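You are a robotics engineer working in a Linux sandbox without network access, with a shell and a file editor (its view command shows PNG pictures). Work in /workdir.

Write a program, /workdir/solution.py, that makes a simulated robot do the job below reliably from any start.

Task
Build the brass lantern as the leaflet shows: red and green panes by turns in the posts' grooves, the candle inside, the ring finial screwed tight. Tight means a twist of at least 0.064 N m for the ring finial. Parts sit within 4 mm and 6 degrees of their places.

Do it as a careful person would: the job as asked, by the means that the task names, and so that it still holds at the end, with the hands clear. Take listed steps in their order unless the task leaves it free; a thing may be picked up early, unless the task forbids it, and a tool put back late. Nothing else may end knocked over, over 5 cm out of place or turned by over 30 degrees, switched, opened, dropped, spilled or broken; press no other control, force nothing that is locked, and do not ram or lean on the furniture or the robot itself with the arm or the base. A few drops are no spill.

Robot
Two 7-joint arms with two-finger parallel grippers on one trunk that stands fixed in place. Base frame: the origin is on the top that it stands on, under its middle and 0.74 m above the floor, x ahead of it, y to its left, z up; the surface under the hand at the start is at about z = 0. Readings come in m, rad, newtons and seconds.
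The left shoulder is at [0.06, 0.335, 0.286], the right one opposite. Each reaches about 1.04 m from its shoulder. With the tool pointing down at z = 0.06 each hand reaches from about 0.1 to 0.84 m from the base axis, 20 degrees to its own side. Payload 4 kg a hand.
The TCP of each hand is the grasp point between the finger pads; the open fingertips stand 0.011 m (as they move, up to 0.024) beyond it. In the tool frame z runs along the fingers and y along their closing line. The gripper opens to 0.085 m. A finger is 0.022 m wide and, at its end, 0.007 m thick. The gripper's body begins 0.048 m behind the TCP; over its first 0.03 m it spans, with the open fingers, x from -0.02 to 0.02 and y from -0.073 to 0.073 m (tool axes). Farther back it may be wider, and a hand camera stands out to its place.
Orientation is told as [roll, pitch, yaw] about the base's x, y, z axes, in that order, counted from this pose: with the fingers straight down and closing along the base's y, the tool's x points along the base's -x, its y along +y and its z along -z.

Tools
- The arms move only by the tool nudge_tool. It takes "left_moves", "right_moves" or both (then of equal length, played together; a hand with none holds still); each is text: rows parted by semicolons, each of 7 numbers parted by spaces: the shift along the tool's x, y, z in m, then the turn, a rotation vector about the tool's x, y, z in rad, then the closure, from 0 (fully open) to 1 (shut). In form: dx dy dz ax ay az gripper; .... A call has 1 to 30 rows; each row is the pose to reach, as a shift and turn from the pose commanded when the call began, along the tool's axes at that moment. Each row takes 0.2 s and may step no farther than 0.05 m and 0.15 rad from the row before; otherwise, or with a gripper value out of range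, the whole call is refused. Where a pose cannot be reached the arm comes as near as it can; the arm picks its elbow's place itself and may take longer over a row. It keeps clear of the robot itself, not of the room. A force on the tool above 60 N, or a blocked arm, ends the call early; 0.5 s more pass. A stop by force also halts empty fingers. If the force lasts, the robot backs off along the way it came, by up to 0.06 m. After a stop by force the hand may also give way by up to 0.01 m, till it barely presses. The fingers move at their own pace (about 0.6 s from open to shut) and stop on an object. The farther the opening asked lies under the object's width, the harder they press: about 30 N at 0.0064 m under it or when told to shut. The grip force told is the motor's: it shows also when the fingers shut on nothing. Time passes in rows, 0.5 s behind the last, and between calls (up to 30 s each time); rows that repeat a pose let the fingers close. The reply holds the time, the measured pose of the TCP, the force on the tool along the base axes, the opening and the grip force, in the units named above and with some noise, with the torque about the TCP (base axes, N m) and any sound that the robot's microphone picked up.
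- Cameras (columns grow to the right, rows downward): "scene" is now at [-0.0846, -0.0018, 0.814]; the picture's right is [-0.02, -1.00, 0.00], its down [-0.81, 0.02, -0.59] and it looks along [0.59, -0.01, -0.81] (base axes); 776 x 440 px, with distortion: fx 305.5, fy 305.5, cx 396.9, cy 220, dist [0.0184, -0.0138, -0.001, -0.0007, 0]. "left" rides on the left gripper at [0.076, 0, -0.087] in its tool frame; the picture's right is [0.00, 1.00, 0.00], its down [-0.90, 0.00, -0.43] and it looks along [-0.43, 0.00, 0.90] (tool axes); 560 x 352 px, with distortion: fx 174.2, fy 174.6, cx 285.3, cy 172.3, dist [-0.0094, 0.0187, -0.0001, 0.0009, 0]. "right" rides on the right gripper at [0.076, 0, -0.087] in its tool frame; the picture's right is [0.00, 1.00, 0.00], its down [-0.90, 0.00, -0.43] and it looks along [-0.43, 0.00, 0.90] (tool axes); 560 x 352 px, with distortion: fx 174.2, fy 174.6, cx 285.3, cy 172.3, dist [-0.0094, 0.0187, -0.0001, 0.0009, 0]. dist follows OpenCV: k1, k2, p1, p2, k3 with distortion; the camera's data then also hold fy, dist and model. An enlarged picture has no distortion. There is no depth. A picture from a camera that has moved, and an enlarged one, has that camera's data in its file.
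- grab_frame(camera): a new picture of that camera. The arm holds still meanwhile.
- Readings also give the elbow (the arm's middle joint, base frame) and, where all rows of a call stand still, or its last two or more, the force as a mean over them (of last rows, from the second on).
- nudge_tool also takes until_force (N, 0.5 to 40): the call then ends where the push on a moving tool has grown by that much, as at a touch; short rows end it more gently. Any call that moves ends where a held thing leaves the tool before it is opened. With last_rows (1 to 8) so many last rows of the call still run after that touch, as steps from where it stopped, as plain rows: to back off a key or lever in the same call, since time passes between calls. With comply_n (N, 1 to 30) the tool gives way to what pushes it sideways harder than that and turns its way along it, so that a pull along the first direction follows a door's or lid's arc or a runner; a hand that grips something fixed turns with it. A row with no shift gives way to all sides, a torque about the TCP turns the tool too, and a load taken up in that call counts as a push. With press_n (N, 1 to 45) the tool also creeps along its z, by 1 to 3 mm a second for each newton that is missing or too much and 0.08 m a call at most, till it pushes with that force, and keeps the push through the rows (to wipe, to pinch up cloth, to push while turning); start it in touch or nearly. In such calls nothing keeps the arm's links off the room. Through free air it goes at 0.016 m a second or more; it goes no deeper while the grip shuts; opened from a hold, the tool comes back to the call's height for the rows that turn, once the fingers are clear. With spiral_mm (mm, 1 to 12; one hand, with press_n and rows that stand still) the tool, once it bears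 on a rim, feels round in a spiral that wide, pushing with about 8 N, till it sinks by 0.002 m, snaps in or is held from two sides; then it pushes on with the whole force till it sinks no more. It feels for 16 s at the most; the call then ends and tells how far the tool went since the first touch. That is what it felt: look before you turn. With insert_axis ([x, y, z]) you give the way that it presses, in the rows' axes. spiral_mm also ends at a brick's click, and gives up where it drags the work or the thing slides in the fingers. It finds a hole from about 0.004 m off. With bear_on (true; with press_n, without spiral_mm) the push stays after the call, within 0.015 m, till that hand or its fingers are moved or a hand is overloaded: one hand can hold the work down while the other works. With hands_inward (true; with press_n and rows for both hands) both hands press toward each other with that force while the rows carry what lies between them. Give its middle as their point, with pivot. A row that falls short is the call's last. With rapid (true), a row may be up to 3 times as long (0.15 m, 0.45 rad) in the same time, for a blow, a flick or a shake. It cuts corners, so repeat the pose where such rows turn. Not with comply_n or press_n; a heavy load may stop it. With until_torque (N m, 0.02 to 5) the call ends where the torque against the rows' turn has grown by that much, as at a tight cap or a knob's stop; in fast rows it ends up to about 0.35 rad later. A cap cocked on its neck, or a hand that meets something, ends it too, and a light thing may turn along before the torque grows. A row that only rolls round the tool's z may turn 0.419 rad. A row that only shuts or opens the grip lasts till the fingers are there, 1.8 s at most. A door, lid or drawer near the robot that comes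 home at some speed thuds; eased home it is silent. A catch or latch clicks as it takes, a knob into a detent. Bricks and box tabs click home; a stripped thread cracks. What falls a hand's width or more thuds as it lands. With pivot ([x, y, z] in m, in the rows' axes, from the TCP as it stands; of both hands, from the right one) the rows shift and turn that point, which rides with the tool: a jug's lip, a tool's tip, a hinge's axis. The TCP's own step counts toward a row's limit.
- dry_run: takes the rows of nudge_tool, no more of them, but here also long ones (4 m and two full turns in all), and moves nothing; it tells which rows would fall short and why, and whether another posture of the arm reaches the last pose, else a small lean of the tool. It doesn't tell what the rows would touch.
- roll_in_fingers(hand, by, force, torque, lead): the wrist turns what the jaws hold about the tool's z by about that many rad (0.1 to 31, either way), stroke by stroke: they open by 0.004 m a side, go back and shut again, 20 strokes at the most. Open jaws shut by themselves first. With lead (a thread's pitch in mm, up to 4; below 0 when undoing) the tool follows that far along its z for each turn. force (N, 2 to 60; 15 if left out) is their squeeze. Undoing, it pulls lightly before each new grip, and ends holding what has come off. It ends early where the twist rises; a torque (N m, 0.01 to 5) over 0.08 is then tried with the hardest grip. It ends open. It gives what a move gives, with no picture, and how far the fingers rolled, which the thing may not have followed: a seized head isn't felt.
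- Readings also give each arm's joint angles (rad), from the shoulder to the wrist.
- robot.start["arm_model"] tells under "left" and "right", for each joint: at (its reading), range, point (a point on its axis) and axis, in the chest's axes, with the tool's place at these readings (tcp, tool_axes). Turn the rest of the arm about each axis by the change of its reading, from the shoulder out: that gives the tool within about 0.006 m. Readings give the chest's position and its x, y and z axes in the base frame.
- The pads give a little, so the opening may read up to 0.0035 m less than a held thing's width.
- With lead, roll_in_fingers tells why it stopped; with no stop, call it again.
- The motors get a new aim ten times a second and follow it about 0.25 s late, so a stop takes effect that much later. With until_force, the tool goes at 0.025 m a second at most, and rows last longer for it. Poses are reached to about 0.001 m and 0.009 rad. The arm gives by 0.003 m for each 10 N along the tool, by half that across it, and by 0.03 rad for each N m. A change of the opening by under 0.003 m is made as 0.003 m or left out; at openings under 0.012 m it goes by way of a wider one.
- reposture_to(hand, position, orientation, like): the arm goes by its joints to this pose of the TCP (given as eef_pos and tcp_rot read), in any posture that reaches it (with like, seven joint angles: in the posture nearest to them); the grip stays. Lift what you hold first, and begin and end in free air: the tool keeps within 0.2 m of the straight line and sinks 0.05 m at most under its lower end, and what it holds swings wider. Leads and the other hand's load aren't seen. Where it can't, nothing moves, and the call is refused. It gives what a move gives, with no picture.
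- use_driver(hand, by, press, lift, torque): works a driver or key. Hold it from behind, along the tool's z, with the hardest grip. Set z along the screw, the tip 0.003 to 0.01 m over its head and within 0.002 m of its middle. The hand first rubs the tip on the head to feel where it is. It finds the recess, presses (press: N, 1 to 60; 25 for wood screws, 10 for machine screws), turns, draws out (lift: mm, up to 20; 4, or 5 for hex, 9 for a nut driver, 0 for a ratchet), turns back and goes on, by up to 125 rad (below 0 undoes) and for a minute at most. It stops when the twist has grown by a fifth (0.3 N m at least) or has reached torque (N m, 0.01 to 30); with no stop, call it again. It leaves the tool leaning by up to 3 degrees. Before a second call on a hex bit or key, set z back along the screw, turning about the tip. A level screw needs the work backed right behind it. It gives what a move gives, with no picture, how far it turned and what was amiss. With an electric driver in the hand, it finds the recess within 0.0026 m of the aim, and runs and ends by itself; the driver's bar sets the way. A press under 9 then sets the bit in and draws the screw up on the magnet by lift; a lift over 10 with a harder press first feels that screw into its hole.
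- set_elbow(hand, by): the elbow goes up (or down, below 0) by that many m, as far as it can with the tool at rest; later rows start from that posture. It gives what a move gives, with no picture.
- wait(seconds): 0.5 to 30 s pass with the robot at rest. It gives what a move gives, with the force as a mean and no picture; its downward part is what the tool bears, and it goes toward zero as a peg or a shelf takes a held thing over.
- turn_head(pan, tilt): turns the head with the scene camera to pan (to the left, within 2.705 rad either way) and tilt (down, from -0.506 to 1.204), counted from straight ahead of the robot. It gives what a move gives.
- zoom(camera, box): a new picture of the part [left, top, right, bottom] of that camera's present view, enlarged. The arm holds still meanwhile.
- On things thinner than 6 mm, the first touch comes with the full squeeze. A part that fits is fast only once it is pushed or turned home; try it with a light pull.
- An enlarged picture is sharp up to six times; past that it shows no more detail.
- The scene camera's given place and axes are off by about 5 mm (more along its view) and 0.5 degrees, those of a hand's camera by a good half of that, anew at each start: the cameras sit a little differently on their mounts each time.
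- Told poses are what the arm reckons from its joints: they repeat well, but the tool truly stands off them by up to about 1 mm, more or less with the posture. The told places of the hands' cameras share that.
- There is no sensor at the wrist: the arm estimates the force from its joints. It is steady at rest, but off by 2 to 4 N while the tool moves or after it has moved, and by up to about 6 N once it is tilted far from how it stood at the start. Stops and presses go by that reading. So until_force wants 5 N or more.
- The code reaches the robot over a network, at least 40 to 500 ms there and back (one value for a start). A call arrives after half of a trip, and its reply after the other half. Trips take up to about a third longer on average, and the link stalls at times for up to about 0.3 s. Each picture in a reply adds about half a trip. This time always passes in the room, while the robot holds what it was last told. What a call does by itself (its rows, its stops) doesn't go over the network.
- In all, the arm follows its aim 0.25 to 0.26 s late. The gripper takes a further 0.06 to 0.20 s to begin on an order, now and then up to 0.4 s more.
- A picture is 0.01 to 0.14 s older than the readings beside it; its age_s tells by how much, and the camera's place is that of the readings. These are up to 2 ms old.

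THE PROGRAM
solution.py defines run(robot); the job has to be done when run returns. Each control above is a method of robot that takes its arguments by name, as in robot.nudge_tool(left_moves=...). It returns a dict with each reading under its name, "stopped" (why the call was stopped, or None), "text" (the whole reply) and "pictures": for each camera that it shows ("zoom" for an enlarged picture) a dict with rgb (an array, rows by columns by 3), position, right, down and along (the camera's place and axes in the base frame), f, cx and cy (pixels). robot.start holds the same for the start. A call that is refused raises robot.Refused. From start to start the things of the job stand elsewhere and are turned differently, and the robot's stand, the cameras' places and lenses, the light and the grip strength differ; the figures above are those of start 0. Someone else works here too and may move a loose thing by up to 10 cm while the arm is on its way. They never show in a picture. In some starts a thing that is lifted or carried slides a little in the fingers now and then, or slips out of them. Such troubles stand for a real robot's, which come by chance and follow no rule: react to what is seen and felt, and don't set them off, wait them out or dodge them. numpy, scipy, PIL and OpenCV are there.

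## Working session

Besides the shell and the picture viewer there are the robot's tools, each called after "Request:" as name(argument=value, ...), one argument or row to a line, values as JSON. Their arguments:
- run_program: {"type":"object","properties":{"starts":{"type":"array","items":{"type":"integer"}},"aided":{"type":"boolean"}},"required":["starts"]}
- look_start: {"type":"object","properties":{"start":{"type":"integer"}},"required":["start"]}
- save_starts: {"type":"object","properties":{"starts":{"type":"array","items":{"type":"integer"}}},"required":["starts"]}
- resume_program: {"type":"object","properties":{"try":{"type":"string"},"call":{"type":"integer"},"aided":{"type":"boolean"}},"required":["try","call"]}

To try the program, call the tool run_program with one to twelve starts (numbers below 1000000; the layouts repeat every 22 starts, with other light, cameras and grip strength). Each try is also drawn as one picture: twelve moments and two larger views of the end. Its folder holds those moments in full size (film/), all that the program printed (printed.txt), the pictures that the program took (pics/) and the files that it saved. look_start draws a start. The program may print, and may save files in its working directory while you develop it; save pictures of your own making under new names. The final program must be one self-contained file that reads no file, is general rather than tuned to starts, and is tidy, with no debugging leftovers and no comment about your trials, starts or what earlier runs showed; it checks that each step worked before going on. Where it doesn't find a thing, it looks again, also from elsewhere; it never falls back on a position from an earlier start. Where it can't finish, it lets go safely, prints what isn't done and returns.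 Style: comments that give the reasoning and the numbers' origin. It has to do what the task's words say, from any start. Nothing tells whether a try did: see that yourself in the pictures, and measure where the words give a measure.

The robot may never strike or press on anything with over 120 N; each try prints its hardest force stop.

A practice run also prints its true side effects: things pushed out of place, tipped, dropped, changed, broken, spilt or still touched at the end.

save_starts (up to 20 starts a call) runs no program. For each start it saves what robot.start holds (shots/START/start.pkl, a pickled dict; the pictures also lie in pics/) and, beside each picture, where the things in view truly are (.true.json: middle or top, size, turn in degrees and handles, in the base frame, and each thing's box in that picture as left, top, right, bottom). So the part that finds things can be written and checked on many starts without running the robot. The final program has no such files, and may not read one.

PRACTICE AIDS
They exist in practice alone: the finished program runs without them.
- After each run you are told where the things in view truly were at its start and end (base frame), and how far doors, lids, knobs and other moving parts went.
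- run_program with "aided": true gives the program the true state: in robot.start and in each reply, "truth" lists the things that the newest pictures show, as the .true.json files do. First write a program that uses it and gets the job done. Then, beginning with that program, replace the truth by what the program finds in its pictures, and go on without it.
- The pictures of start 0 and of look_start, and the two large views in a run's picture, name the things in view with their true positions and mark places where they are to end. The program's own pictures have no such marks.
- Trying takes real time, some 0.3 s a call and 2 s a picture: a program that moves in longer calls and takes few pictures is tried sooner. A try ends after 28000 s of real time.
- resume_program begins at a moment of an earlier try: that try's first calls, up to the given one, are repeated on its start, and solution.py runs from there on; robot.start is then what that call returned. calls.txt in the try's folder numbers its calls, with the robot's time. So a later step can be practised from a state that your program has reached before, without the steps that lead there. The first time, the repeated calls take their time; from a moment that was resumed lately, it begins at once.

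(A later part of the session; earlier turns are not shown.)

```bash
                if feels_round:
                    hand.send([np.eye(4)] * 3, press_n=8, spiral_mm=3)
                hand.feel((goal[2, 3] - 0.008 - hand.T[2, 3]) * UP, 7)
                short = hand.T[2, 3] - goal[2, 3]
                note("put", part.name, feels_round, ((hand.T - goal)[:3, 3] * 1000).round(1))
                if short < home:
                    piece.T = inv(self.base[hand]) @ goal @ hand.load.held
                    return
                # Feeling round with a pane in their grooves would lever the posts out.
                if part in PANE_PARTS or (attempt == 0 and short > part.depth - 0.001):
                    break
        raise Mishap(f"the {part.name} does not go into its seat")

    def screw(self, hand):
        dump(self, "screw")
        hand.load = None
        for _ in range(4):
            reply = hand.read(self.robot.roll_in_fingers(hand=hand.name, by=4 * PI, force=15, torque=0.1, lead=1.0))
            hand.opening = hand.width
            hand.look(apply(hand.T, [(0, 0, -0.02), (0, 0, 0.25)]), 0.06)
            if reply["stopped"] or reply["fingers rolled"] < 12:
                break

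    def is_seated(self, hand, piece):
        """Looks at a piece from close above, if need be from two more sides; tells whether it is there."""
        T = self.base[hand] @ piece.T
        yaw = split(hand.T)[1]
        for extra in (0, 1, -1):
            over = hand.drawn_in(tool(apply(T, piece.shape.top) + 0.055 * UP, yaw + extra))
            if norm((over - hand.T)[:2, 3]) > 0.03:
                hand.travel(over)
            else:
                hand.go(lift(max(over[2, 3] - hand.T[2, 3], 0)) @ hand.T, over)
            if (self.see(hand, hand.look(apply(T, piece.shape.corners)), piece) or 0) > 0.45:
                return True
        return False

    def place(self, piece):
        """Fetches a part, seats it, lets go and checks it."""
        dump(self, piece.part)
        self.pick(piece)
        hand = self.busy
        self.insert(hand, piece)
        if piece.part is FINIAL_PART:
            self.screw(hand)
        hand.grip(piece.part.opening)
        piece.done = self.is_seated(hand, piece)
        if not piece.done:
            raise Mishap(f"the {piece.part.name} is not in its seat")

    # ---- the whole job

    def let_go(self):
        """Puts back whatever the hands hold, and draws them back from what they were at."""
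        for hand in sorted(self.hands, key=lambda hand: bool(hand.load)):
            if hand.load:
                self.use(hand)
                part = hand.load.part
                self.loose[part].append(self.set_down(hand, hand.load.source, 0.035 if part.racked else 0.012))
            elif hand is self.busy or abs(hand.T[1, 3]) < 0.35:
                hand.go(hand.T @ lift(-0.04))
                if hand is not self.busy:
                    self.park(hand)

    def inspect(self, current):
        """After a mishap: is the base where it was, is all still in its seat, has the part fallen into its own?"""
        hand = self.busy
        over = hand.drawn_in(tool(self.base[hand][:3, 3] + (-0.06, 0, hand.skyline + 0.1), PI))
        hand.travel(over, OPEN)
        view = hand.look(apply(self.base[hand], np.vstack([BASE.corners, BASE.corners + 0.12 * UP])))
        if hand.skyline > 0.14:
            return  # the crown hides and holds what is under it
        if (self.see(hand, view) or 0) < GOOD:
            self.base = dict.fromkeys(self.hands, self.find_base())
            return
        scores = {piece: self.see(hand, view, piece) or 0 for piece in self.pieces if piece.done or piece is current}
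        for piece, score in scores.items():
            if score < 0.55 or not piece.done:
                piece.done = self.is_seated(hand, piece)

    def begin(self):
        """Turns the hands so that their cameras look back over the table, and finds everything."""
        for hand in self.hands:
            hand.go(lift(max(0.36 - hand.T[2, 3], 0)) @ hand.T)
            hand.read(self.robot.reposture_to(hand=hand.name, position=[0.5, 0.38 * hand.side, 0.36],
                                              orientation=[0, 0, PI], like=[0, 0.4, 0, 1.3, 0, 1.4, 0]))
        self.busy = self.left
        self.calibrate(self.left, self.find_base())
        self.base[self.right] = self.base[self.left]
        self.find_parts(0.55, 0.26, [CROWN_PART, *PANE_PARTS])
        self.calibrate(self.use(self.right), self.base[self.left])
        self.find_parts(0.55, -0.33, [POST_PART, ROOF_PART, CANDLE_PART, CUP_PART, FINIAL_PART])
        self.holders = list(self.loose[POST_PART])
        # The far sockets come first, while the left hand still has posts within its reach.
        self.pieces[2:8] = sorted(self.pieces[2:8], key=lambda post: -norm(self.right.stretch(self.base[self.right] @ post.seat)))

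    def secure_finial(self):
        """The finial lies on its side and could roll off the table, so it is stood up before all else."""
        if self.loose[FINIAL_PART]:
            self.loose[FINIAL_PART] = [self.raise_up(self.right, FINIAL_PART, self.loose[FINIAL_PART].pop())]

    def build(self):
        troubles = 0
        for step in (self.secure_finial,):
            try:
                step()
            except Trouble as trouble:
                note("TROUBLE", trouble)
                self.let_go()
        self.carry_on()

    def carry_on(self):
        troubles = 0
        while troubles < 8 and (piece := next((piece for piece in self.pieces if not piece.done), None)):
            try:
                self.place(piece)
            except Trouble as trouble:
                troubles += 1
                print(trouble)
                note("TROUBLE", trouble)
                self.lost_at[piece.part] = self.busy.T[1, 3]
                self.let_go()
                if isinstance(trouble, Mishap):
                    self.inspect(piece)
            for hand in self.hands:
                hand.skyline = max([0.13] + [apply(piece.seat, piece.shape.top)[2] for piece in self.pieces if piece.done])
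        self.park(self.busy)


def run(robot):
    job = Job(robot)
    job.begin()
    job.build()
E
python3 - <<'E'
s=open('/workdir/dev/src/z_dev.py').read()
import re
a=s.index('def dump('); b=s.index('_look = Hand.look')
s=s[:a]+'''def dump(j, what):
    L = lambda T: np.round(T, 6).tolist()
    STATES[CALLS[0]] = dict(busy=j.busy.name, base={h.name: L(T) for h, T in j.base.items()}, hands={h.name: (L(h.fix), h.opening, h.skyline) for h in j.hands},
        pieces=[(L(p.seat), L(p.T), p.done) for p in j.pieces], loose={p.name: L(Ts) for p, Ts in j.loose.items()}, holders=L(j.holders),
        home={p.name: L(T) for p, T in j.home.items()}, lost={p.name: float(y) for p, y in j.lost_at.items()})
    note("STATE", getattr(what, "name", what)); pickle.dump(STATES, open("states.pkl", "wb"))
def restore(robot, s):
    j = Job(robot); A = np.array; P = {p.name: p for p in ALL}; j.busy = getattr(j, s["busy"])
    j.base = {getattr(j, n): A(T) for n, T in s["base"].items()}; j.holders = list(A(s["holders"]))
    for n, (fix, o, l) in s["hands"].items(): h = getattr(j, n); h.fix, h.opening, h.skyline = A(fix), o, l
    old = list(j.pieces)
    for k, (seat, T, done) in enumerate(s["pieces"]):
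        p = j.pieces[k] = min(old, key=lambda p: norm(p.seat - A(seat))); p.T, p.done = A(T), done
    j.loose = {P[n]: list(A(Ts)) for n, Ts in s["loose"].items()}
    j.home = {P[n]: A(T) for n, T in s["home"].items()}; j.lost_at = {P[n]: y for n, y in s["lost"].items()}
    return j
'''+s[b:]
open('/workdir/dev/src/z_dev.py','w').write(s)
E
cd /workdir; dev/build.sh
```

```text
(no output)
```

```bash
cd /workdir && ls && wc -l dev/src/* && cat dev/build.sh && cat dev/src/a_head.py dev/src/b_shapes.py
```

```text
dev
pics
runs
shots
solution.py
start0
view
   85 dev/src/a_head.py
  276 dev/src/b_shapes.py
  242 dev/src/c_vision.py
  166 dev/src/d_hand.py
  689 dev/src/e_job.py
    8 dev/src/t_fin.py
   15 dev/src/t_x.py
   53 dev/src/z_dev.py
 1534 total
#!/bin/bash
cd /workdir/dev/src; cat a_head.py b_shapes.py c_vision.py d_hand.py e_job.py $1 z_dev.py > /workdir/solution.py; cd /workdir; python3 -c "import solution"; rm -rf __pycache__ log.txt
"""Builds the brass lantern: cup, candle, six posts, six panes, crown, roof, ring finial.

Every part is found by matching an edge model of it in the hand cameras' pictures. The right
hand takes what lies on the right (cup, candle, posts, roof, finial), the left hand the panes and
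the crown. Before a part goes in, one picture shows both the part in the fingers and its seat,
so that slips in the grip and the arm's own errors drop out.

Lengths are in m, except in the parts' drawings, which are in mm. A pose is a 4 x 4 matrix.
"""
from functools import cache
from itertools import product

import cv2
import numpy as np
from numpy.linalg import inv, norm
from scipy.optimize import least_squares
from scipy.spatial import ConvexHull
from scipy.spatial.transform import Rotation

MM = 1e-3
PI = np.pi
SIXTH = PI / 3
UP = np.array([0.0, 0.0, 1.0])


class Trouble(Exception):
    """A step did not work; the message says how."""


class Mishap(Trouble):
    """Something fell, stuck or was bumped, so what is already built may have suffered."""


# ---------------------------------------------------------------------------------- geometry

def pose(place=(0, 0, 0), rotation=(0, 0, 0)):
    T = np.eye(4)
    T[:3, :3] = cv2.Rodrigues(np.array(rotation, float))[0]
    T[:3, 3] = place
    return T


def turn(angle):
    return pose(rotation=(0, 0, angle))


def lift(height):
    return pose((0, 0, height))


def apply(T, points):
    return np.asarray(points, float) @ T[:3, :3].T + T[:3, 3]


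def unit(v):
    return v / np.maximum(norm(v, axis=-1, keepdims=True), 1e-12)


def wrap(angle, period=2 * PI):
    return (angle + period / 2) % period - period / 2


def rotation_of(T):
    return Rotation.from_matrix(T[:3, :3]).as_rotvec()


def yaw_of(T):
    return np.arctan2(T[1, 0], T[0, 0])


def tilt_of(T):
    return np.arccos(np.clip(T[2, 2], -1, 1))


def swing(a, b):
    """The shortest rotation vector that takes direction a to direction b."""
    axis = np.cross(a, b)
    return unit(axis) * np.arctan2(norm(axis), np.dot(a, b))


def grid(reach, step, axes=((1, 0, 0), (0, 1, 0))):
    """Shifts on a grid along two axes, up to `reach` (one figure or one for each) either way."""
    a, b = (np.arange(-int(r / step), int(r / step) + 1) * step for r in np.broadcast_to(reach, 2))
    return np.array(list(product(a, b))) @ np.array(axes, float)


# ------------------------------------------------------------------------------------ shapes

def ring(radius, z, corners=16):
    a = np.arange(corners) * 2 * PI / corners
    return np.column_stack([radius * np.cos(a), radius * np.sin(a), np.full(corners, z)])


def hexagon(apothem, z):
    return ring(apothem / np.cos(PI / 6), z, 6)


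def rectangle(half_x, half_y, z, x=0.0):
    return np.array([[x + half_x, half_y, z], [x - half_x, half_y, z],
                     [x - half_x, -half_y, z], [x + half_x, -half_y, z]], float)


def level(outline, z):
    return np.column_stack([outline, np.full(len(outline), z)])


class Shape:
    """Points along a thing's edges, and convex solids that tell which of them are hidden.

    It is drawn in mm. An edge point with a bulge lies on the axis of a round surface of that
    radius and stands for the surface's outline, wherever that is seen from.
    """

    def __init__(self, name="", colour="brass", step=2.0, period=2 * PI):
        self.name, self.colour, self.step = name, colour, step
        self.period = period  # the least turn about z that leaves it alike; 0 for round things
        self.points, self.tangents = np.zeros((0, 3)), np.zeros((0, 3))
        self.bulges, self.solids, self.corners = np.zeros(0), [], np.zeros((0, 3))

    def add(self, points, tangents, bulge=0.0):
        self.points = np.vstack([self.points, points * MM])
        self.tangents = np.vstack([self.tangents, unit(np.broadcast_to(tangents, points.shape))])
        self.bulges = np.r_[self.bulges, np.full(len(points), bulge * MM)]

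    def lines(self, starts, ends, bulge=0.0, step=None):
        for a, b in zip(np.array(starts, float), np.array(ends, float)):
            n = max(1, round(norm(b - a) / (step or self.step)))
            self.add(a + np.outer(np.arange(n) + 0.5, b - a) / n, b - a, bulge)

    def loops(self, *outlines, step=None):
        for outline in outlines:
            self.lines(outline, np.roll(outline, -1, 0), step=step)

    def circle(self, radius, z):
        points = ring(radius, z, round(2 * PI * radius / self.step))
        self.add(points, np.cross(UP, points))

    def barrel(self, radius, bottom, top):
        for side in (-radius, radius):
            self.lines([(0, 0, bottom)], [(0, 0, top)], side)

    def solid(self, outlines, hole=None):
        def faces(rings):
            return np.unique(ConvexHull(np.vstack(rings) * MM).equations.round(7), axis=0)
        self.solids.append((faces(outlines), faces(hole) if hole else None))
        self.corners = np.vstack([self.corners, np.vstack(outlines) * MM])

    @property
    def middle(self):
        return (self.corners.min(0) + self.corners.max(0)) / 2

    @property
    def top(self):
        return UP * self.corners[:, 2].max()

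    def outline(self, eye):
        """The edge points as they lie for an eye at that place."""
        if not self.bulges.any():
            return self.points
        side = np.cross(self.tangents, eye - self.points)
        distance = norm(side, axis=1, keepdims=True) + 1e-9
        side, bulges = side / distance, self.bulges[:, None]
        k = np.clip(bulges / distance, -0.99, 0.99)
        return self.points + bulges * (side * np.sqrt(1 - k * k) + np.cross(side, self.tangents) * k)

    def hides(self, points, eye):
        """Which of the points have one of the solids between them and the eye."""
        length = norm(eye - points, axis=1)
        rays = (eye - points) / length[:, None]

        def span(faces, grow):
            slope = rays @ faces[:, :3].T
            slope[np.abs(slope) < 1e-9] = 1e-9
            t = (grow - points @ faces[:, :3].T - faces[:, 3]) / slope
            return (np.where(slope < 0, t, 0).max(1, initial=0),
                    np.minimum(np.where(slope > 0, t, np.inf).min(1), length))

        hidden = np.zeros(len(points), bool)
        for faces, hole in self.solids:
            # Solids shrink by 0.1 mm so as not to hide their own edges.
            enter, leave = span(faces, -1e-4)
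            hit = leave > enter
            if hole is not None and hit.any():
                hole_enter, hole_leave = span(hole, 1e-4)
                hit &= (hole_enter > enter) | (hole_leave < leave)
            hidden |= hit
        return hidden

    def clearance(self, points):
        """About how near the nearest of the points comes to the solids; below 0 inside one."""
        return min((points @ faces[:, :3].T + faces[:, 3]).max(1).min() for faces, _ in self.solids)


# The parts' sizes were measured in close pictures, to about 0.3 mm. Each stands on its origin.

def draw_base():
    s = Shape("base", period=SIXTH)
    s.loops(hexagon(71.15, 7.6), hexagon(67.05, 12))
    s.solid([hexagon(71.15, 2), hexagon(71.15, 7.6), hexagon(67.05, 12)])
    s.solid([hexagon(57.95, 12), hexagon(57.95, 25.8)], [hexagon(49.45, 0), hexagon(49.45, 40)])
    for k in range(6):
        corner, side = turn(k * SIXTH), turn((k + 0.5) * SIXTH)
        mouth, outside = ([apply(corner, rectangle(half, half, z, 62)) for z in heights]
                          for half, heights in ((5.6, (0, 26, 40)), (8.17, (12, 26))))
        s.loops(mouth[1])
        s.lines(outside[1][[1, 3, 3]], outside[1][[0, 2, 0]])
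        s.solid(outside, mouth)
        for apothem in (57.95, 49.45):
            s.lines(apply(side, [(apothem, -20, 26)]), apply(side, [(apothem, 20, 26)]))
    s.circle(18.95, 20)
    s.circle(16.6, 20)
    s.solid([ring(18.95, 12), ring(18.95, 20)], [ring(16.9, 0), ring(16.9, 40)])
    return s


def draw_cup():
    s = Shape("cup", step=1.5, period=0)
    s.circle(15, 28.3)
    s.circle(12.1, 28.3)
    s.circle(15, 0.5)
    s.barrel(15, 1, 28)
    s.solid([ring(15, 0), ring(15, 28.3)])
    return s


def draw_candle():
    s = Shape("candle", "wax", step=1.5, period=0)
    s.circle(10.5, 61.5)
    s.circle(10.5, 0)
    s.barrel(10.5, 0, 61.5)
    s.solid([ring(10.5, 0), ring(10.5, 61.5)])
    for side in (-0.8, 0.8):  # the wick has many points, as it alone tells the top from the foot
        s.lines([(0, 0, 62.5)], [(0, 0, 67)], side, step=0.25)
    return s


def draw_post():
    """The flat back faces +x, the two grooves lie 60 degrees to either side of -x."""
    s = Shape("post")
    half = np.array([(6.45, 2.05), (1.5, 6.8), (-1.65, 12.2), (-2.55, 11.5), (0.55, 6.25),
                     (-5.75, 2.75), (-8.7, 8.0), (-9.6, 7.4), (-6.75, 2.2)])
    section = np.vstack([half, half[::-1] * (1, -1)])
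    s.loops(level(section, 117), step=0.8)
    s.loops(level(section, 13), rectangle(4.5, 4.5, 1), step=1.5)
    s.lines(rectangle(4.5, 4.5, 1), rectangle(4.5, 4.5, 13))
    upright = section[[0, 2, 7, 10, 15, 17]]
    s.lines(level(upright, 13), level(upright, 117), step=5)
    for piece in ([0, 1, 4, 5, 8, 9, 12, 13, 16, 17], [1, 2, 3, 4], [5, 6, 7, 8],
                  [9, 10, 11, 12], [13, 14, 15, 16]):
        s.solid([level(section[piece], 13), level(section[piece], 117)])
    s.solid([rectangle(4.5, 4.5, 0), rectangle(4.5, 4.5, 13)])
    return s


def draw_pane(colour, close):
    """It is 50 wide along x, 3 thick and 100 tall, with its corners cut by 2.5.

    Close over it the camera sees it edge on. Then only the short edges at its corners tell
    where it is along its width, so they get many points.
    """
    s = Shape(colour + " pane", colour, period=PI)
    plates = [rectangle(half, 1.5, z) for half, z in ((22.5, 0), (25, 2.5), (25, 97.5), (22.5, 100))]
    s.loops(plates[0], plates[3], step=1.5)
    for below, above in zip(plates, plates[1:]):
        s.lines(below, above, step=4)
    if close:
        for plate in (plates[1], plates[3]):
            ends = plate * (1, 0.6, 1)
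            s.lines(ends[[0, 1]], ends[[3, 2]], step=0.06)
    s.solid(plates)
    return s


def draw_crown():
    s = Shape("crown", step=3, period=SIXTH)
    s.loops(hexagon(65.5, 0), hexagon(64.7, 14), hexagon(40, 14), hexagon(40, 27.3),
            hexagon(38, 27.3), hexagon(30, 14))
    s.solid([hexagon(65.5, 0), hexagon(64.7, 14)], [hexagon(30, -5), hexagon(30, 40)])
    s.solid([hexagon(40, 14), hexagon(40, 27.3)], [hexagon(38, -5), hexagon(38, 40)])
    return s


def draw_roof():
    s = Shape("roof", period=SIXTH)
    slopes = [hexagon(41, 26), hexagon(38, 36), hexagon(12, 57.5)]
    knob = [hexagon(11.1, 57.5), hexagon(11.1, 74)]
    s.loops(*slopes, knob[1])
    s.lines(slopes[1], slopes[2])
    s.lines(*knob)
    s.solid([hexagon(41, 14)] + slopes)
    s.solid(knob)
    s.solid([hexagon(36, 0), hexagon(36, 14)])
    s.solid([ring(3, 74), ring(3, 86)])
    return s


def draw_finial(with_ring):
    """The ring helps to spot it; the body alone is round and simpler to measure."""
    s = Shape("finial", step=1, period=PI * with_ring)
    s.circle(8.9, 0)
    s.barrel(8.9, 0, 11)
    s.circle(13.9, 14)
    s.circle(13.9, 26)
    s.barrel(13.9, 14, 26)
    s.solid([ring(8.9, 0), ring(8.9, 11)])
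    s.solid([ring(8.9, 11), ring(13.9, 14), ring(13.9, 26), ring(6, 32)])
    if with_ring:
        hoop = ring(1, 0, 48)[:, [2, 0, 1]]
        for side in (-1.85, 1.85):
            s.add(10.8 * hoop + (0, 0, 41), np.cross((1, 0, 0), hoop), side)
        s.solid([ring(12.6, x)[:, [2, 0, 1]] + (0, 0, 41) for x in (-0.1, 0.1)],
                [ring(9, x)[:, [2, 0, 1]] + (0, 0, 41) for x in (-1, 1)])
    return s


def draw_holder():
    """What a post leaves behind on the tray, from the post's origin."""
    s = Shape("holder")
    s.solid([rectangle(8.5, 8.5, z) for z in (0, 13)])
    return s


def draw_top(name, colour, outline, period):
    """Only the top of a thing, for things whose sides are too faint to find them by."""
    s = Shape(name, colour, period=period)
    s.loops(outline)
    s.solid([outline, outline - UP])
    return s


def finger_reach(opening):
    """How far the fingertips stand beyond the TCP: 11 mm when open, 24 mm when shut."""
    return 0.024 - 0.013 * (opening / 0.085) ** 2


@cache
def draw_fingers(opening_mm):
    """In the tool's frame: the pads and the links behind them."""
    s = Shape()
    tip, inner = finger_reach(opening_mm * MM) / MM, opening_mm / 2
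    for side in (-1, 1):
        s.solid([rectangle(11, 3.5, z) + (0, side * (inner + 3.5), 0) for z in (tip - 38, tip)])
        s.solid([rectangle(14, half, z) + (0, side * (inner + 4 + half), 0)
                 for half, z in ((4, tip - 30), (14, -48))])
    return s


def draw_wrist():
    """In the tool's frame: the gripper's body, the camera and the arm up to the wrist joint."""
    s = Shape()
    s.solid([rectangle(20, 73, z) for z in (-78, -48)])
    s.solid([ring(48, z) for z in (-350, -78)])
    s.solid([rectangle(33, 28, z, 73) for z in (-125, -70)])
    return s


BASE, CUP, CANDLE, POST = draw_base(), draw_cup(), draw_candle(), draw_post()
CROWN, ROOF, FINIAL = draw_crown(), draw_roof(), draw_finial(False)
HOLDER, WRIST = draw_holder(), draw_wrist()
PANES = {colour: draw_pane(colour, True) for colour in ("red", "green")}
```

```bash
cd /workdir && cat dev/src/c_vision.py
```

```text
# ------------------------------------------------------------------------------------ seeing

class View:
    """An enlarged picture (these have no distortion) with its camera's pose."""

    BINS = 8  # directions of edges that the search tells apart

    def __init__(self, picture, fix=np.eye(4)):
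        self.rgb, self.f = picture["rgb"], picture["f"]
        self.centre = np.array([picture["cx"], picture["cy"]])
        self.size = np.array(self.rgb.shape[1::-1])
        axes = np.array([picture["right"], picture["down"], picture["along"]]).T
        self.told = pose(picture["position"], Rotation.from_matrix(axes).as_rotvec())
        self.T = self.told @ fix
        self.blockers = []  # (shape, pose) of what may stand before the thing looked for
        self.cache = {}

    def pixels(self, points):
        """Where points in the camera's frame show."""
        return self.centre + self.f * points[..., :2] / np.maximum(points[..., 2:], 1e-3)

    def project(self, points):
        return self.pixels(apply(inv(self.T), points))

    def shows(self, pixels):
        return ((pixels > 3) & (pixels < self.size - 4)).all(-1)

    def sample(self, image, pixels):
        u, v = np.moveaxis(np.clip(pixels + 0.5, 0, self.size - 1).astype(int), -1, 0)
        return image[v, u] * self.shows(pixels)

    def gradients(self, blur):
        """Of each colour, relative to the brightness there, so that shade does not matter.

        Differences of hue count double: they part brass from wood, and shadows have none.
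        """
        if blur not in self.cache:
            image = self.rgb.astype(np.float32)
            light = cv2.GaussianBlur(image.mean(2), (0, 0), 3 * blur)[..., None] + 40
            image = cv2.GaussianBlur(image, (0, 0), blur)
            image = 2 * image - image.mean(2, keepdims=True)
            self.cache[blur] = [cv2.Sobel(image, -1, k, 1 - k, scale=blur / 8) / light for k in (1, 0)]
        return self.cache[blur]

    @staticmethod
    def contrast(gx, gy, normals):
        """The square of the gradient across an edge, less what runs along it."""
        nx, ny = normals[..., :1], normals[..., 1:]
        across, along = ((gx * nx + gy * ny) ** 2).sum(-1), ((gy * nx - gx * ny) ** 2).sum(-1)
        return np.maximum(across - 2 * along, 0)

    @staticmethod
    def belief(contrast):
        """0 to 1; wood grain stays well under a gradient of 0.08, true edges lie over it."""
        return contrast / (contrast + 0.08 ** 2)

    def edge_maps(self, spread):
        """For each direction, how well an edge shows within `spread` pixels."""
        if ("edges", spread) not in self.cache:
            gx, gy = self.gradients(1 if spread < 5 else 2)
            disc = cv2.getStructuringElement(cv2.MORPH_ELLIPSE, (spread | 1, spread | 1))
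            maps = []
            for angle in np.arange(self.BINS) * PI / self.BINS:
                normal = np.array([np.cos(angle), np.sin(angle)], np.float32)
                edges = cv2.dilate(self.belief(self.contrast(gx, gy, normal)), disc)
                maps.append(cv2.GaussianBlur(edges, (0, 0), 0.3 * spread))
            self.cache["edges", spread] = np.array(maps)
        return self.cache["edges", spread]

    def paint(self, colour):
        """0 to 1 for each pixel: has it that colour? The picture's median, wood, sets the balance."""
        if colour not in self.cache:
            r, g, b = np.log(cv2.GaussianBlur(self.rgb.astype(np.float32), (0, 0), 0.8) + 6).transpose(2, 0, 1)
            wood = max(np.median((r + g) / 2 - b), 0.2)
            yellow, red, light = (r + g) / 2 - b - wood, r - g - np.median(r - g), g - np.median(g)
            shades = {"brass": yellow / 0.4 - 0.5, "red": red / 0.3 - 0.5, "green": -red / 0.25 - 0.6,
                      "wax": np.minimum(-yellow / wood / 0.3 - 1.3, light / 0.3 + 1)}
            self.cache.update({name: np.clip(shade, 0, 1) for name, shade in shades.items()})
        return self.cache[colour]

    def ignore(self, shape, T):
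        """Wipes a known thing's colour out, so that it is not taken for another. Brass may pass for red."""
        outline = cv2.convexHull(self.project(apply(T, shape.corners)).round().astype(np.int32))
        for colour in ("brass", "red", "wax") if shape.colour == "brass" else (shape.colour,):
            cv2.fillConvexPoly(self.paint(colour), outline, 0)

    def tinted(self, colour, pixels):
        """How much of the colour there is within 3 pixels of each of the pixels."""
        return self.sample(cv2.dilate(self.paint(colour), np.ones((7, 7))), pixels)

    def edges(self, shape, T):
        """The edge points in sight of a shape posed at T in the camera's frame.

        Gives their numbers, their places in that frame and their normals in the picture.
        """
        eye = inv(T)[:3, 3]
        own = shape.outline(eye)
        points = apply(T, own)
        pixels = self.pixels(points)
        run = self.pixels(points + 1e-4 * shape.tangents @ T[:3, :3].T) - pixels
        # An edge seen nearly end on (under a quarter of its length) has no direction to speak of.
        seen = (points[:, 2] > 0.02) & self.shows(pixels) & (norm(run, axis=1) * points[:, 2] > 0.25e-4 * self.f)
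        seen[seen] = ~shape.hides(own[seen], eye)
        for other, place in self.blockers:
            to_other = inv(place) @ self.T
            seen[seen] = ~other.hides(apply(to_other, points[seen]), to_other[:3, 3])
        return np.flatnonzero(seen), points[seen], unit(run[seen])[:, ::-1] * (-1, 1)


def match(view, shape, T, shifts, grain, coloured):
    """How well the shape fits the picture at T moved by each of the shifts, to within `grain`."""
    to_camera = inv(view.T)
    middle = shifts.mean(0)
    seen_at = to_camera @ pose(middle) @ T
    _, points, normals = view.edges(shape, seen_at)
    if len(points) < 12:
        return np.full(len(shifts), np.nan)
    every = len(points) // 150 + 1
    points, normals = points[::every], normals[::every]
    scale = view.f / np.median(points[:, 2])
    pixels = view.pixels(points + ((shifts - middle) @ to_camera[:3, :3].T)[:, None])
    u, v = np.moveaxis(np.clip(pixels + 0.5, 0, view.size - 1).astype(int), -1, 0)
    bins = np.round(np.arctan2(normals[:, 1], normals[:, 0]) / PI * view.BINS).astype(int) % view.BINS
    score = view.edge_maps(max(2, round(grain * scale)))[bins, v, u].mean(1)
    if coloured:
        # The colour should lie just inside the outline and not just outside it.
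        beside = np.vstack([normals, -normals]) * 1.2 * grain * scale
        far = 2 * np.vstack([points, points])
        far[:, :2] += beside * far[:, 2:] / view.f
        inside = shape.hides(apply(inv(seen_at), far), inv(seen_at)[:3, 3])
        paint = view.sample(view.paint(shape.colour), np.hstack([pixels, pixels]) + beside)
        # A thing seen edge on has next to no inside; then its colour on the outline counts instead.
        on_outline = view.sample(view.paint(shape.colour), pixels).mean(1)
        within = (paint[:, inside].sum(1) + 10 * on_outline) / (inside.sum() + 10)
        score = (score + within - paint[:, ~inside].sum(1) / max((~inside).sum(), 1)) / 2
    return score


def search(views, shape, poses, shifts, grain, count=4, coloured=False):
    """The best few distinct poses, as (score, pose), among all the poses with all the shifts."""
    found = []
    for T in poses:
        live = shifts
        if coloured:
            for view in views:
                for count_of_marks, least in ((3, 0.2), (15, 0.5)):
                    marks = apply(T, shape.points[::len(shape.points) // count_of_marks])
                    live = live[view.tinted(shape.colour, view.project(marks + live[:, None])).mean(1) > least]
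        # Which edges are in sight is worked out anew for each square of 6 cm.
        squares = np.round(live / 0.06) @ (1, 100, 10000)
        for square in np.unique(squares):
            near = live[squares == square]
            scores = np.nan_to_num([match(view, shape, T, near, grain, coloured) for view in views]).mean(0)
            found += [(scores[k], pose(near[k]) @ T) for k in np.argsort(-scores)[:6]]
    best = []
    for score, T in sorted(found, key=lambda f: -f[0]):
        if all(mismatch(shape, T, other) > 2 * grain for _, other in best):
            best.append((score, T))
            if len(best) == count:
                break
    return best


def alike(shape, T, like):
    """Of the poses that leave the shape where T has it, the one turned most like `like`."""
    between = inv(T) @ like
    angle = np.arctan2(between[1, 0] - between[0, 1], between[0, 0] + between[1, 1])
    return T @ turn(angle - wrap(angle, shape.period) if shape.period else angle)


def mismatch(shape, A, B):
    """How far the farthest corner of the shape moves between two poses."""
    return norm(apply(alike(shape, A, B), shape.corners) - apply(B, shape.corners), axis=1).max()


def fit(views, shape, model, sigma, widths, x=None):
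    """Draws the shape's edges onto the pictures' edges; gives the unknowns and a score of 0 to 1.

    model(x, view) is the shape's pose in that camera's frame, sigma how far each unknown may be
    from 0. Each edge point is pulled by all edges across it, weighted by a bell whose width (mm)
    shrinks step by step, so that no single wrong edge decides.
    """
    sigma = np.array(sigma, float)
    x = np.zeros(len(sigma)) if x is None else x
    score = 0.0
    for width in widths:
        slopes, offsets, beliefs = [], [], []
        for view in views:
            numbers, points, normals = view.edges(shape, model(x, view))
            if len(numbers) < 6:
                continue
            pixels = view.pixels(points)
            bell = max(width * MM * view.f / np.median(points[:, 2]), 0.9)
            moved = [model(x + 1e-3 * step, view) for step in np.diag(sigma)]
            slopes.append(np.column_stack([
                ((view.pixels(apply(T, shape.outline(inv(T)[:3, 3])[numbers])) - pixels) * normals).sum(1)
                for T in moved]) * 1e3 / bell)
            across = np.linspace(-3, 3, 25)
            u, v = np.moveaxis(pixels[:, None] + bell * across[:, None] * normals[:, None], -1, 0).astype("f")
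            gx, gy = (cv2.remap(g, u, v, cv2.INTER_LINEAR)
                      for g in view.gradients(max(1, 2 ** round(np.log2(bell / 4)))))
            g = np.sqrt(view.contrast(gx, gy, normals[:, None]))
            before, here, after = g[:, :-2], g[:, 1:-1], g[:, 2:]
            apex = 0.5 * (before - after) / np.minimum(before - 2 * here + after, -1e-9)
            offsets.append(across[1:-1] + np.clip(apex, -0.5, 0.5) * (across[1] - across[0]))
            beliefs.append(((here > before) & (here >= after)) * view.belief(here ** 2))
        if not slopes:
            return x, 0.0
        slopes, offsets, beliefs = np.vstack(slopes), np.vstack(offsets), np.vstack(beliefs)
        step = np.zeros(len(x))
        for _ in range(8):
            pull = beliefs * np.exp(-0.5 * (offsets - (slopes @ step)[:, None]) ** 2)
            support = pull.sum(1)
            pull /= (support + 0.15)[:, None]  # 0.15 stands for "this edge does not show"
            pull *= min(1, 40 / len(pull))  # neighbours err alike, so all count as 40 at most
            step = np.linalg.solve(slopes.T @ (slopes * pull.sum(1)[:, None]) + np.eye(len(x)),
                                   slopes.T @ (pull * offsets).sum(1) - x / sigma)
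        x = x + step * sigma
        score = np.minimum(support, 1).mean()
    return x, score


def refine(views, shape, T, sigma, widths=(1, 0.7, 0.5, 0.4, 0.3), frame=None, start=None):
    """Fits a pose near T; sigma holds three shifts and three turns, along and about the frame's axes."""
    frame = pose(T[:3, 3]) if frame is None else frame
    inner = inv(frame) @ T
    cameras = {view: inv(view.T) @ frame for view in views}
    x = None
    if start is not None:
        moved = inv(frame) @ start @ inv(inner)
        x = np.r_[moved[:3, 3], rotation_of(moved)]
    x, score = fit(views, shape, lambda x, view: cameras[view] @ pose(x[:3], x[3:]) @ inner, sigma, widths, x)
    return score, frame @ pose(x[:3], x[3:]) @ inner


def locate(views, shape, T, poses, shifts, sigma, frame=None):
    """Searches close pictures round T to 1.5 mm, fits the best few finds and gives the best one."""
    fits = [refine(views, shape, T, sigma, frame=frame, start=alike(shape, find, T))
            for _, find in search(views, shape, poses, shifts, 0.0015)]
    return max(fits, key=lambda f: f[0])
```

```bash
cd /workdir && cat dev/src/d_hand.py dev/src/z_dev.py
```

```text
# ------------------------------------------------------------------------------------- hands

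DOWN = np.diag([-1.0, 1.0, -1.0, 1.0])  # the tool's axes at roll, pitch and yaw 0
OPEN = 0.085


def tool(place, yaw, lean=(0, 0, 0)):
    """The tool pointing down, turned by `yaw`, then leant over by a level rotation vector."""
    return pose(place, lean) @ turn(yaw) @ DOWN


def split(T):
    lean = swing(UP, -T[:3, 2])
    return T[:3, 3], yaw_of(pose(rotation=-lean) @ T @ DOWN), lean


class Load:
    """What a hand holds: the part, its pose in the tool's frame, and where it can be put back."""

    def __init__(self, part, held, width, source):
        self.part, self.held, self.width, self.source = part, held, width, source


class Hand:
    """One arm with its gripper and its camera."""

    def __init__(self, robot, name):
        self.robot, self.name = robot, name
        self.side = 1 if name == "left" else -1
        self.shoulder = np.array([0.06, 0.335 * self.side, 0.286])
        self.fix = np.eye(4)  # from the camera's told pose to its true one
        self.opening = OPEN
        self.load = None
        self.skyline = 0.13  # the top of the tallest thing on its ways: at first the posts
        self.read(robot.start)
        self.lens = robot.grab_frame(camera=name)["pictures"][name]
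        self.mounts = [inv(self.T) @ View(self.lens).told]

    def read(self, reply):
        rotation = Rotation.from_euler("xyz", reply[self.name + "_tcp_rot"]).as_rotvec()
        self.T = pose(reply[self.name + "_eef_pos"], rotation) @ DOWN
        self.width = reply[self.name + "_grip_width"]
        self.joints = reply[self.name + "_joint angles"]
        return reply

    @property
    def mount(self):
        """The camera's told pose on the tool, averaged because each reading of the tool is noisy."""
        mean = np.mean(self.mounts, 0)
        return pose(mean[:3, 3], rotation_of(mean))

    def winding(self, T):
        """How far the last joint is from the middle of its range at that pose, and the yaw unwrapped.

        The middle is where the camera faces nearly away from the shoulder; the joint turns
        3.05 rad either way.
        """
        place, yaw, _ = split(T)
        middle = np.arctan2(*(place - self.shoulder)[1::-1]) + 2.87 * self.side
        return wrap(yaw - middle), middle + wrap(yaw - middle)

    def rows(self, steps):
        rows = [(*D[:3, 3], *rotation_of(D), 1 - self.opening / OPEN) for D in steps]
        return {self.name + "_moves": ";".join(" ".join(f"{value:.5f}" for value in row) for row in rows)}

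    def send(self, steps, **options):
        reply = self.read(self.robot.nudge_tool(**self.rows(steps), **options))
        if self.load and self.width < self.load.width / 2:
            load, self.load = self.load, None
            raise Mishap(f"the {load.part.name} slipped out of the {self.name} hand")
        if any("out of reach" in key for key in reply):
            raise Trouble(f"the {self.name} hand cannot reach its aim")
        return reply

    def path(self, poses, pace):
        """Rows along straight lines through the poses, turning the way that the wrist can go."""
        rows, last = [], self.T
        for T in poses:
            a, b = (np.r_[split(P)[0], self.winding(P)[1], split(P)[2]] for P in (last, T))
            d = b - a
            n = int(max(norm(d[:3]) / pace, (abs(d[3]) + norm(d[4:])) / 0.14) + 0.999)
            rows += [tool(x[:3], x[3], x[4:]) for x in np.linspace(a, b, n + 1)[1:]]
            last = T
        return rows

    def go(self, *poses, pace=0.045):
        rows, start = self.path(poses, pace) or [self.T], self.T
        for k in range(0, len(rows), 30):
            stopped = self.send([inv(start) @ T for T in rows[k:k + 30]])["stopped"]
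            if stopped:
                raise Mishap(f"the {self.name} hand was stopped: {stopped}")
            start = rows[k:k + 30][-1]

    def stretch(self, T):
        """From the shoulder to the wrist, which lies 0.31 m behind the TCP; the arm spans 0.735 m."""
        return apply(T, (0, 0, -0.31)) - self.shoulder

    def strain(self, T):
        """How awkward a pose is; it grows steeply near the end of the wrist's or the arm's range."""
        winding, stretch = abs(self.winding(T)[0]), abs(norm(self.stretch(T)) - 0.53)
        return 0.05 * winding + 5 * max(winding - 2.55, 0) + stretch + 40 * max(stretch - 0.18, 0)

    def drawn_in(self, T):
        """The pose moved level toward the shoulder as far as need be to leave 2.5 cm of reach."""
        arm = self.stretch(T)
        excess = norm(arm[:2]) - np.sqrt(0.71 ** 2 - arm[2] ** 2)
        return pose(-max(excess, 0) * unit(arm * (1, 1, 0))) @ T

    def climb(self, T, height):
        """The way up from a pose: clear of its place, then upright, then inward if the arm is too short."""
        place, yaw, lean = split(T)
        way = []
        if norm(lean) > 0.15:
            way = [lift(0.04) @ T]
            T = tool(place + 0.1 * UP, yaw)
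            way.append(T)
        top = lift(max(height - T[2, 3], 0)) @ T
        arm = self.stretch(T)
        room = np.sqrt(max(0.725 ** 2 - norm(arm[:2]) ** 2, 0)) - arm[2]
        return way + [lift(np.clip(room, 0, top[2, 3] - T[2, 3])) @ T, self.drawn_in(top)]

    def arch(self, start, end):
        """Up, across with the fingertips or their load 3 cm above everything, and down."""
        hang = apply(self.load.held, self.load.part.shape.corners)[:, 2].max() if self.load else 0
        height = max(self.skyline + max(hang, 0.04) + 0.03, end[2, 3])
        return self.climb(start, height) + self.climb(end, height)[::-1] + [end]

    def travel(self, T, opening=None):
        self.opening = self.opening if opening is None else opening
        self.go(*self.arch(self.T, T))

    def reaches(self, *poses):
        """Whether the arm could travel to the poses one after the other."""
        way = [T for a, b in zip((self.T,) + poses, poses) for T in self.arch(a, b)]
        rows = self.path(way, 0.045)
        keep = set(np.linspace(0, len(rows) - 1, 30 - len(poses)).astype(int))
        keep |= {int(np.argmin([norm(row - T) for row in rows])) for T in poses}
        reply = self.robot.dry_run(**self.rows([inv(self.T) @ rows[k] for k in sorted(keep)]))
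        return "every row is in reach" in reply["text"]

    def feel(self, shift, force=6, pace=0.003):
        """Moves slowly by a shift in the base's axes; tells whether it touched something on the way."""
        n = min(int(norm(shift) / pace) + 1, 30)
        own = self.T[:3, :3].T @ shift
        return bool(self.send([pose(own * k / n) for k in range(1, n + 1)], until_force=force)["stopped"])

    def grip(self, opening):
        self.opening, self.load = opening, None
        self.send([np.eye(4)])

    def look(self, points, margin=0.01):
        """An enlarged picture that takes in the points; its .tool is where the tool then stands."""
        lens = View(self.lens)
        seen = apply(inv(self.T @ self.mount @ self.fix), np.atleast_2d(points))
        pixels, border = lens.pixels(seen), lens.f * margin / max(seen[:, 2].min(), 0.05)
        low, high = pixels.min(0) - border, pixels.max(0) + border
        half = lens.size * np.clip(((high - low) / lens.size).max(), 1 / 6, 0.98) / 2
        middle = np.clip((low + high) / 2, half, lens.size - half)
        box = [round(value) for value in (*(middle - half), *(middle + half))]
        view = View(self.robot.zoom(camera=self.name, box=box)["pictures"]["zoom"], self.fix)
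        self.mounts.append(inv(self.T) @ view.told)
        view.tool = self.T = view.told @ inv(self.mount)
        view.blockers = [(draw_fingers(round(self.width / MM)), view.tool)]
        return view



# ---- dev hooks
import pickle, time, traceback
np.set_printoptions(precision=4, suppress=True, linewidth=200)
LOG = open("log.txt", "w"); SHOTS = []; CALLS = [0, 0.0]; JOB = []
def note(*a): print("[%d %.0f]" % tuple(CALLS), *a, file=LOG, flush=True)
def show(T): return "%s y%.1f t%.1f" % ((T[:3, 3] * 1000).round(1), np.degrees(yaw_of(T)), np.degrees(tilt_of(T)))
def mark(views, shape, T):
    for v in views: v.marks.append((shape.name, T, v.pixels(v.edges(shape, inv(v.T) @ T)[1])))
ALL = [BASE_PART, CUP_PART, CANDLE_PART, POST_PART, *PANE_PARTS, CROWN_PART, ROOF_PART, FINIAL_PART]; STATES = {}
def dump(j, what):
    L = lambda T: np.round(T, 6).tolist()
    STATES[CALLS[0]] = dict(busy=j.busy.name, base={h.name: L(T) for h, T in j.base.items()}, hands={h.name: (L(h.fix), h.opening, h.skyline) for h in j.hands},
        pieces=[(L(p.seat), L(p.T), p.done) for p in j.pieces], loose={p.name: L(Ts) for p, Ts in j.loose.items()}, holders=L(j.holders),
        home={p.name: L(T) for p, T in j.home.items()}, lost={p.name: float(y) for p, y in j.lost_at.items()})
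    note("STATE", getattr(what, "name", what)); pickle.dump(STATES, open("states.pkl", "wb"))
def restore(robot, s):
    j = Job(robot); A = np.array; P = {p.name: p for p in ALL}; j.busy = getattr(j, s["busy"])
    j.base = {getattr(j, n): A(T) for n, T in s["base"].items()}; j.holders = list(A(s["holders"]))
    for n, (fix, o, l) in s["hands"].items(): h = getattr(j, n); h.fix, h.opening, h.skyline = A(fix), o, l
    old = list(j.pieces)
    for k, (seat, T, done) in enumerate(s["pieces"]):
        p = j.pieces[k] = min(old, key=lambda p: norm(p.seat - A(seat))); p.T, p.done = A(T), done
    j.loose = {P[n]: list(A(Ts)) for n, Ts in s["loose"].items()}
    j.home = {P[n]: A(T) for n, T in s["home"].items()}; j.lost_at = {P[n]: y for n, y in s["lost"].items()}
    return j
_look = Hand.look
def look(self, *a, **k):
    v = _look(self, *a, **k); v.marks = []
    SHOTS.append(dict(rgb=v.rgb, f=v.f, cx=v.centre[0], cy=v.centre[1], position=v.told[:3, 3], right=v.told[:3, 0], down=v.told[:3, 1],
                      along=v.told[:3, 2], fix=self.fix, tool=v.tool, width=self.width, hand=self.name, marks=v.marks, call=CALLS[0]))
    return v
Hand.look = look
class Spy:
    def __init__(s, robot): s.robot = robot; s.start = robot.start; s.Refused = robot.Refused
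    def __getattr__(s, name):
        def call(**k):
            r = getattr(s.robot, name)(**k); CALLS[0] += 1; CALLS[1] = r.get("clock", CALLS[1])
            h = "left" if "left_moves" in k or k.get("hand") == "left" else "right"
            odd = [x for x in r if x.split("_")[0] not in ("left", "right") and "joints allow" not in x and "stopped" not in x and x not in ("stopped", "text", "clock", "pictures", "truth", "chest position", "chest axes", "head pan, tilt")]
            if name not in ("zoom", "grab_frame", "dry_run"):
                note("   .", name[:5], h[0], np.array(r[h + "_eef_pos"]), "F", r[h + "_ft_force"], "w", r[h + "_grip_width"], "q7", r[h + "_joint angles"][6],
                     (r["stopped"] or "")[:90], {x: r[x] for x in odd} or "")
            if name in ("roll_in_fingers", "dry_run") or "spiral_mm" in k or "press_n" in k: note("   T", [l for l in r["text"].split("\n") if l.split("_")[0] not in ("left", "right") and not l.startswith(("chest", "head", "clock"))])
            return r
        return call
_run = run
def run(robot):
    t = time.time()
    try: _run(Spy(robot))
    except Exception: note(traceback.format_exc()); print(traceback.format_exc()[-90:])
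    pickle.dump(SHOTS, open("shots.pkl", "wb")); note("end real", round(time.time() - t), "cpu", round(time.process_time()))
```

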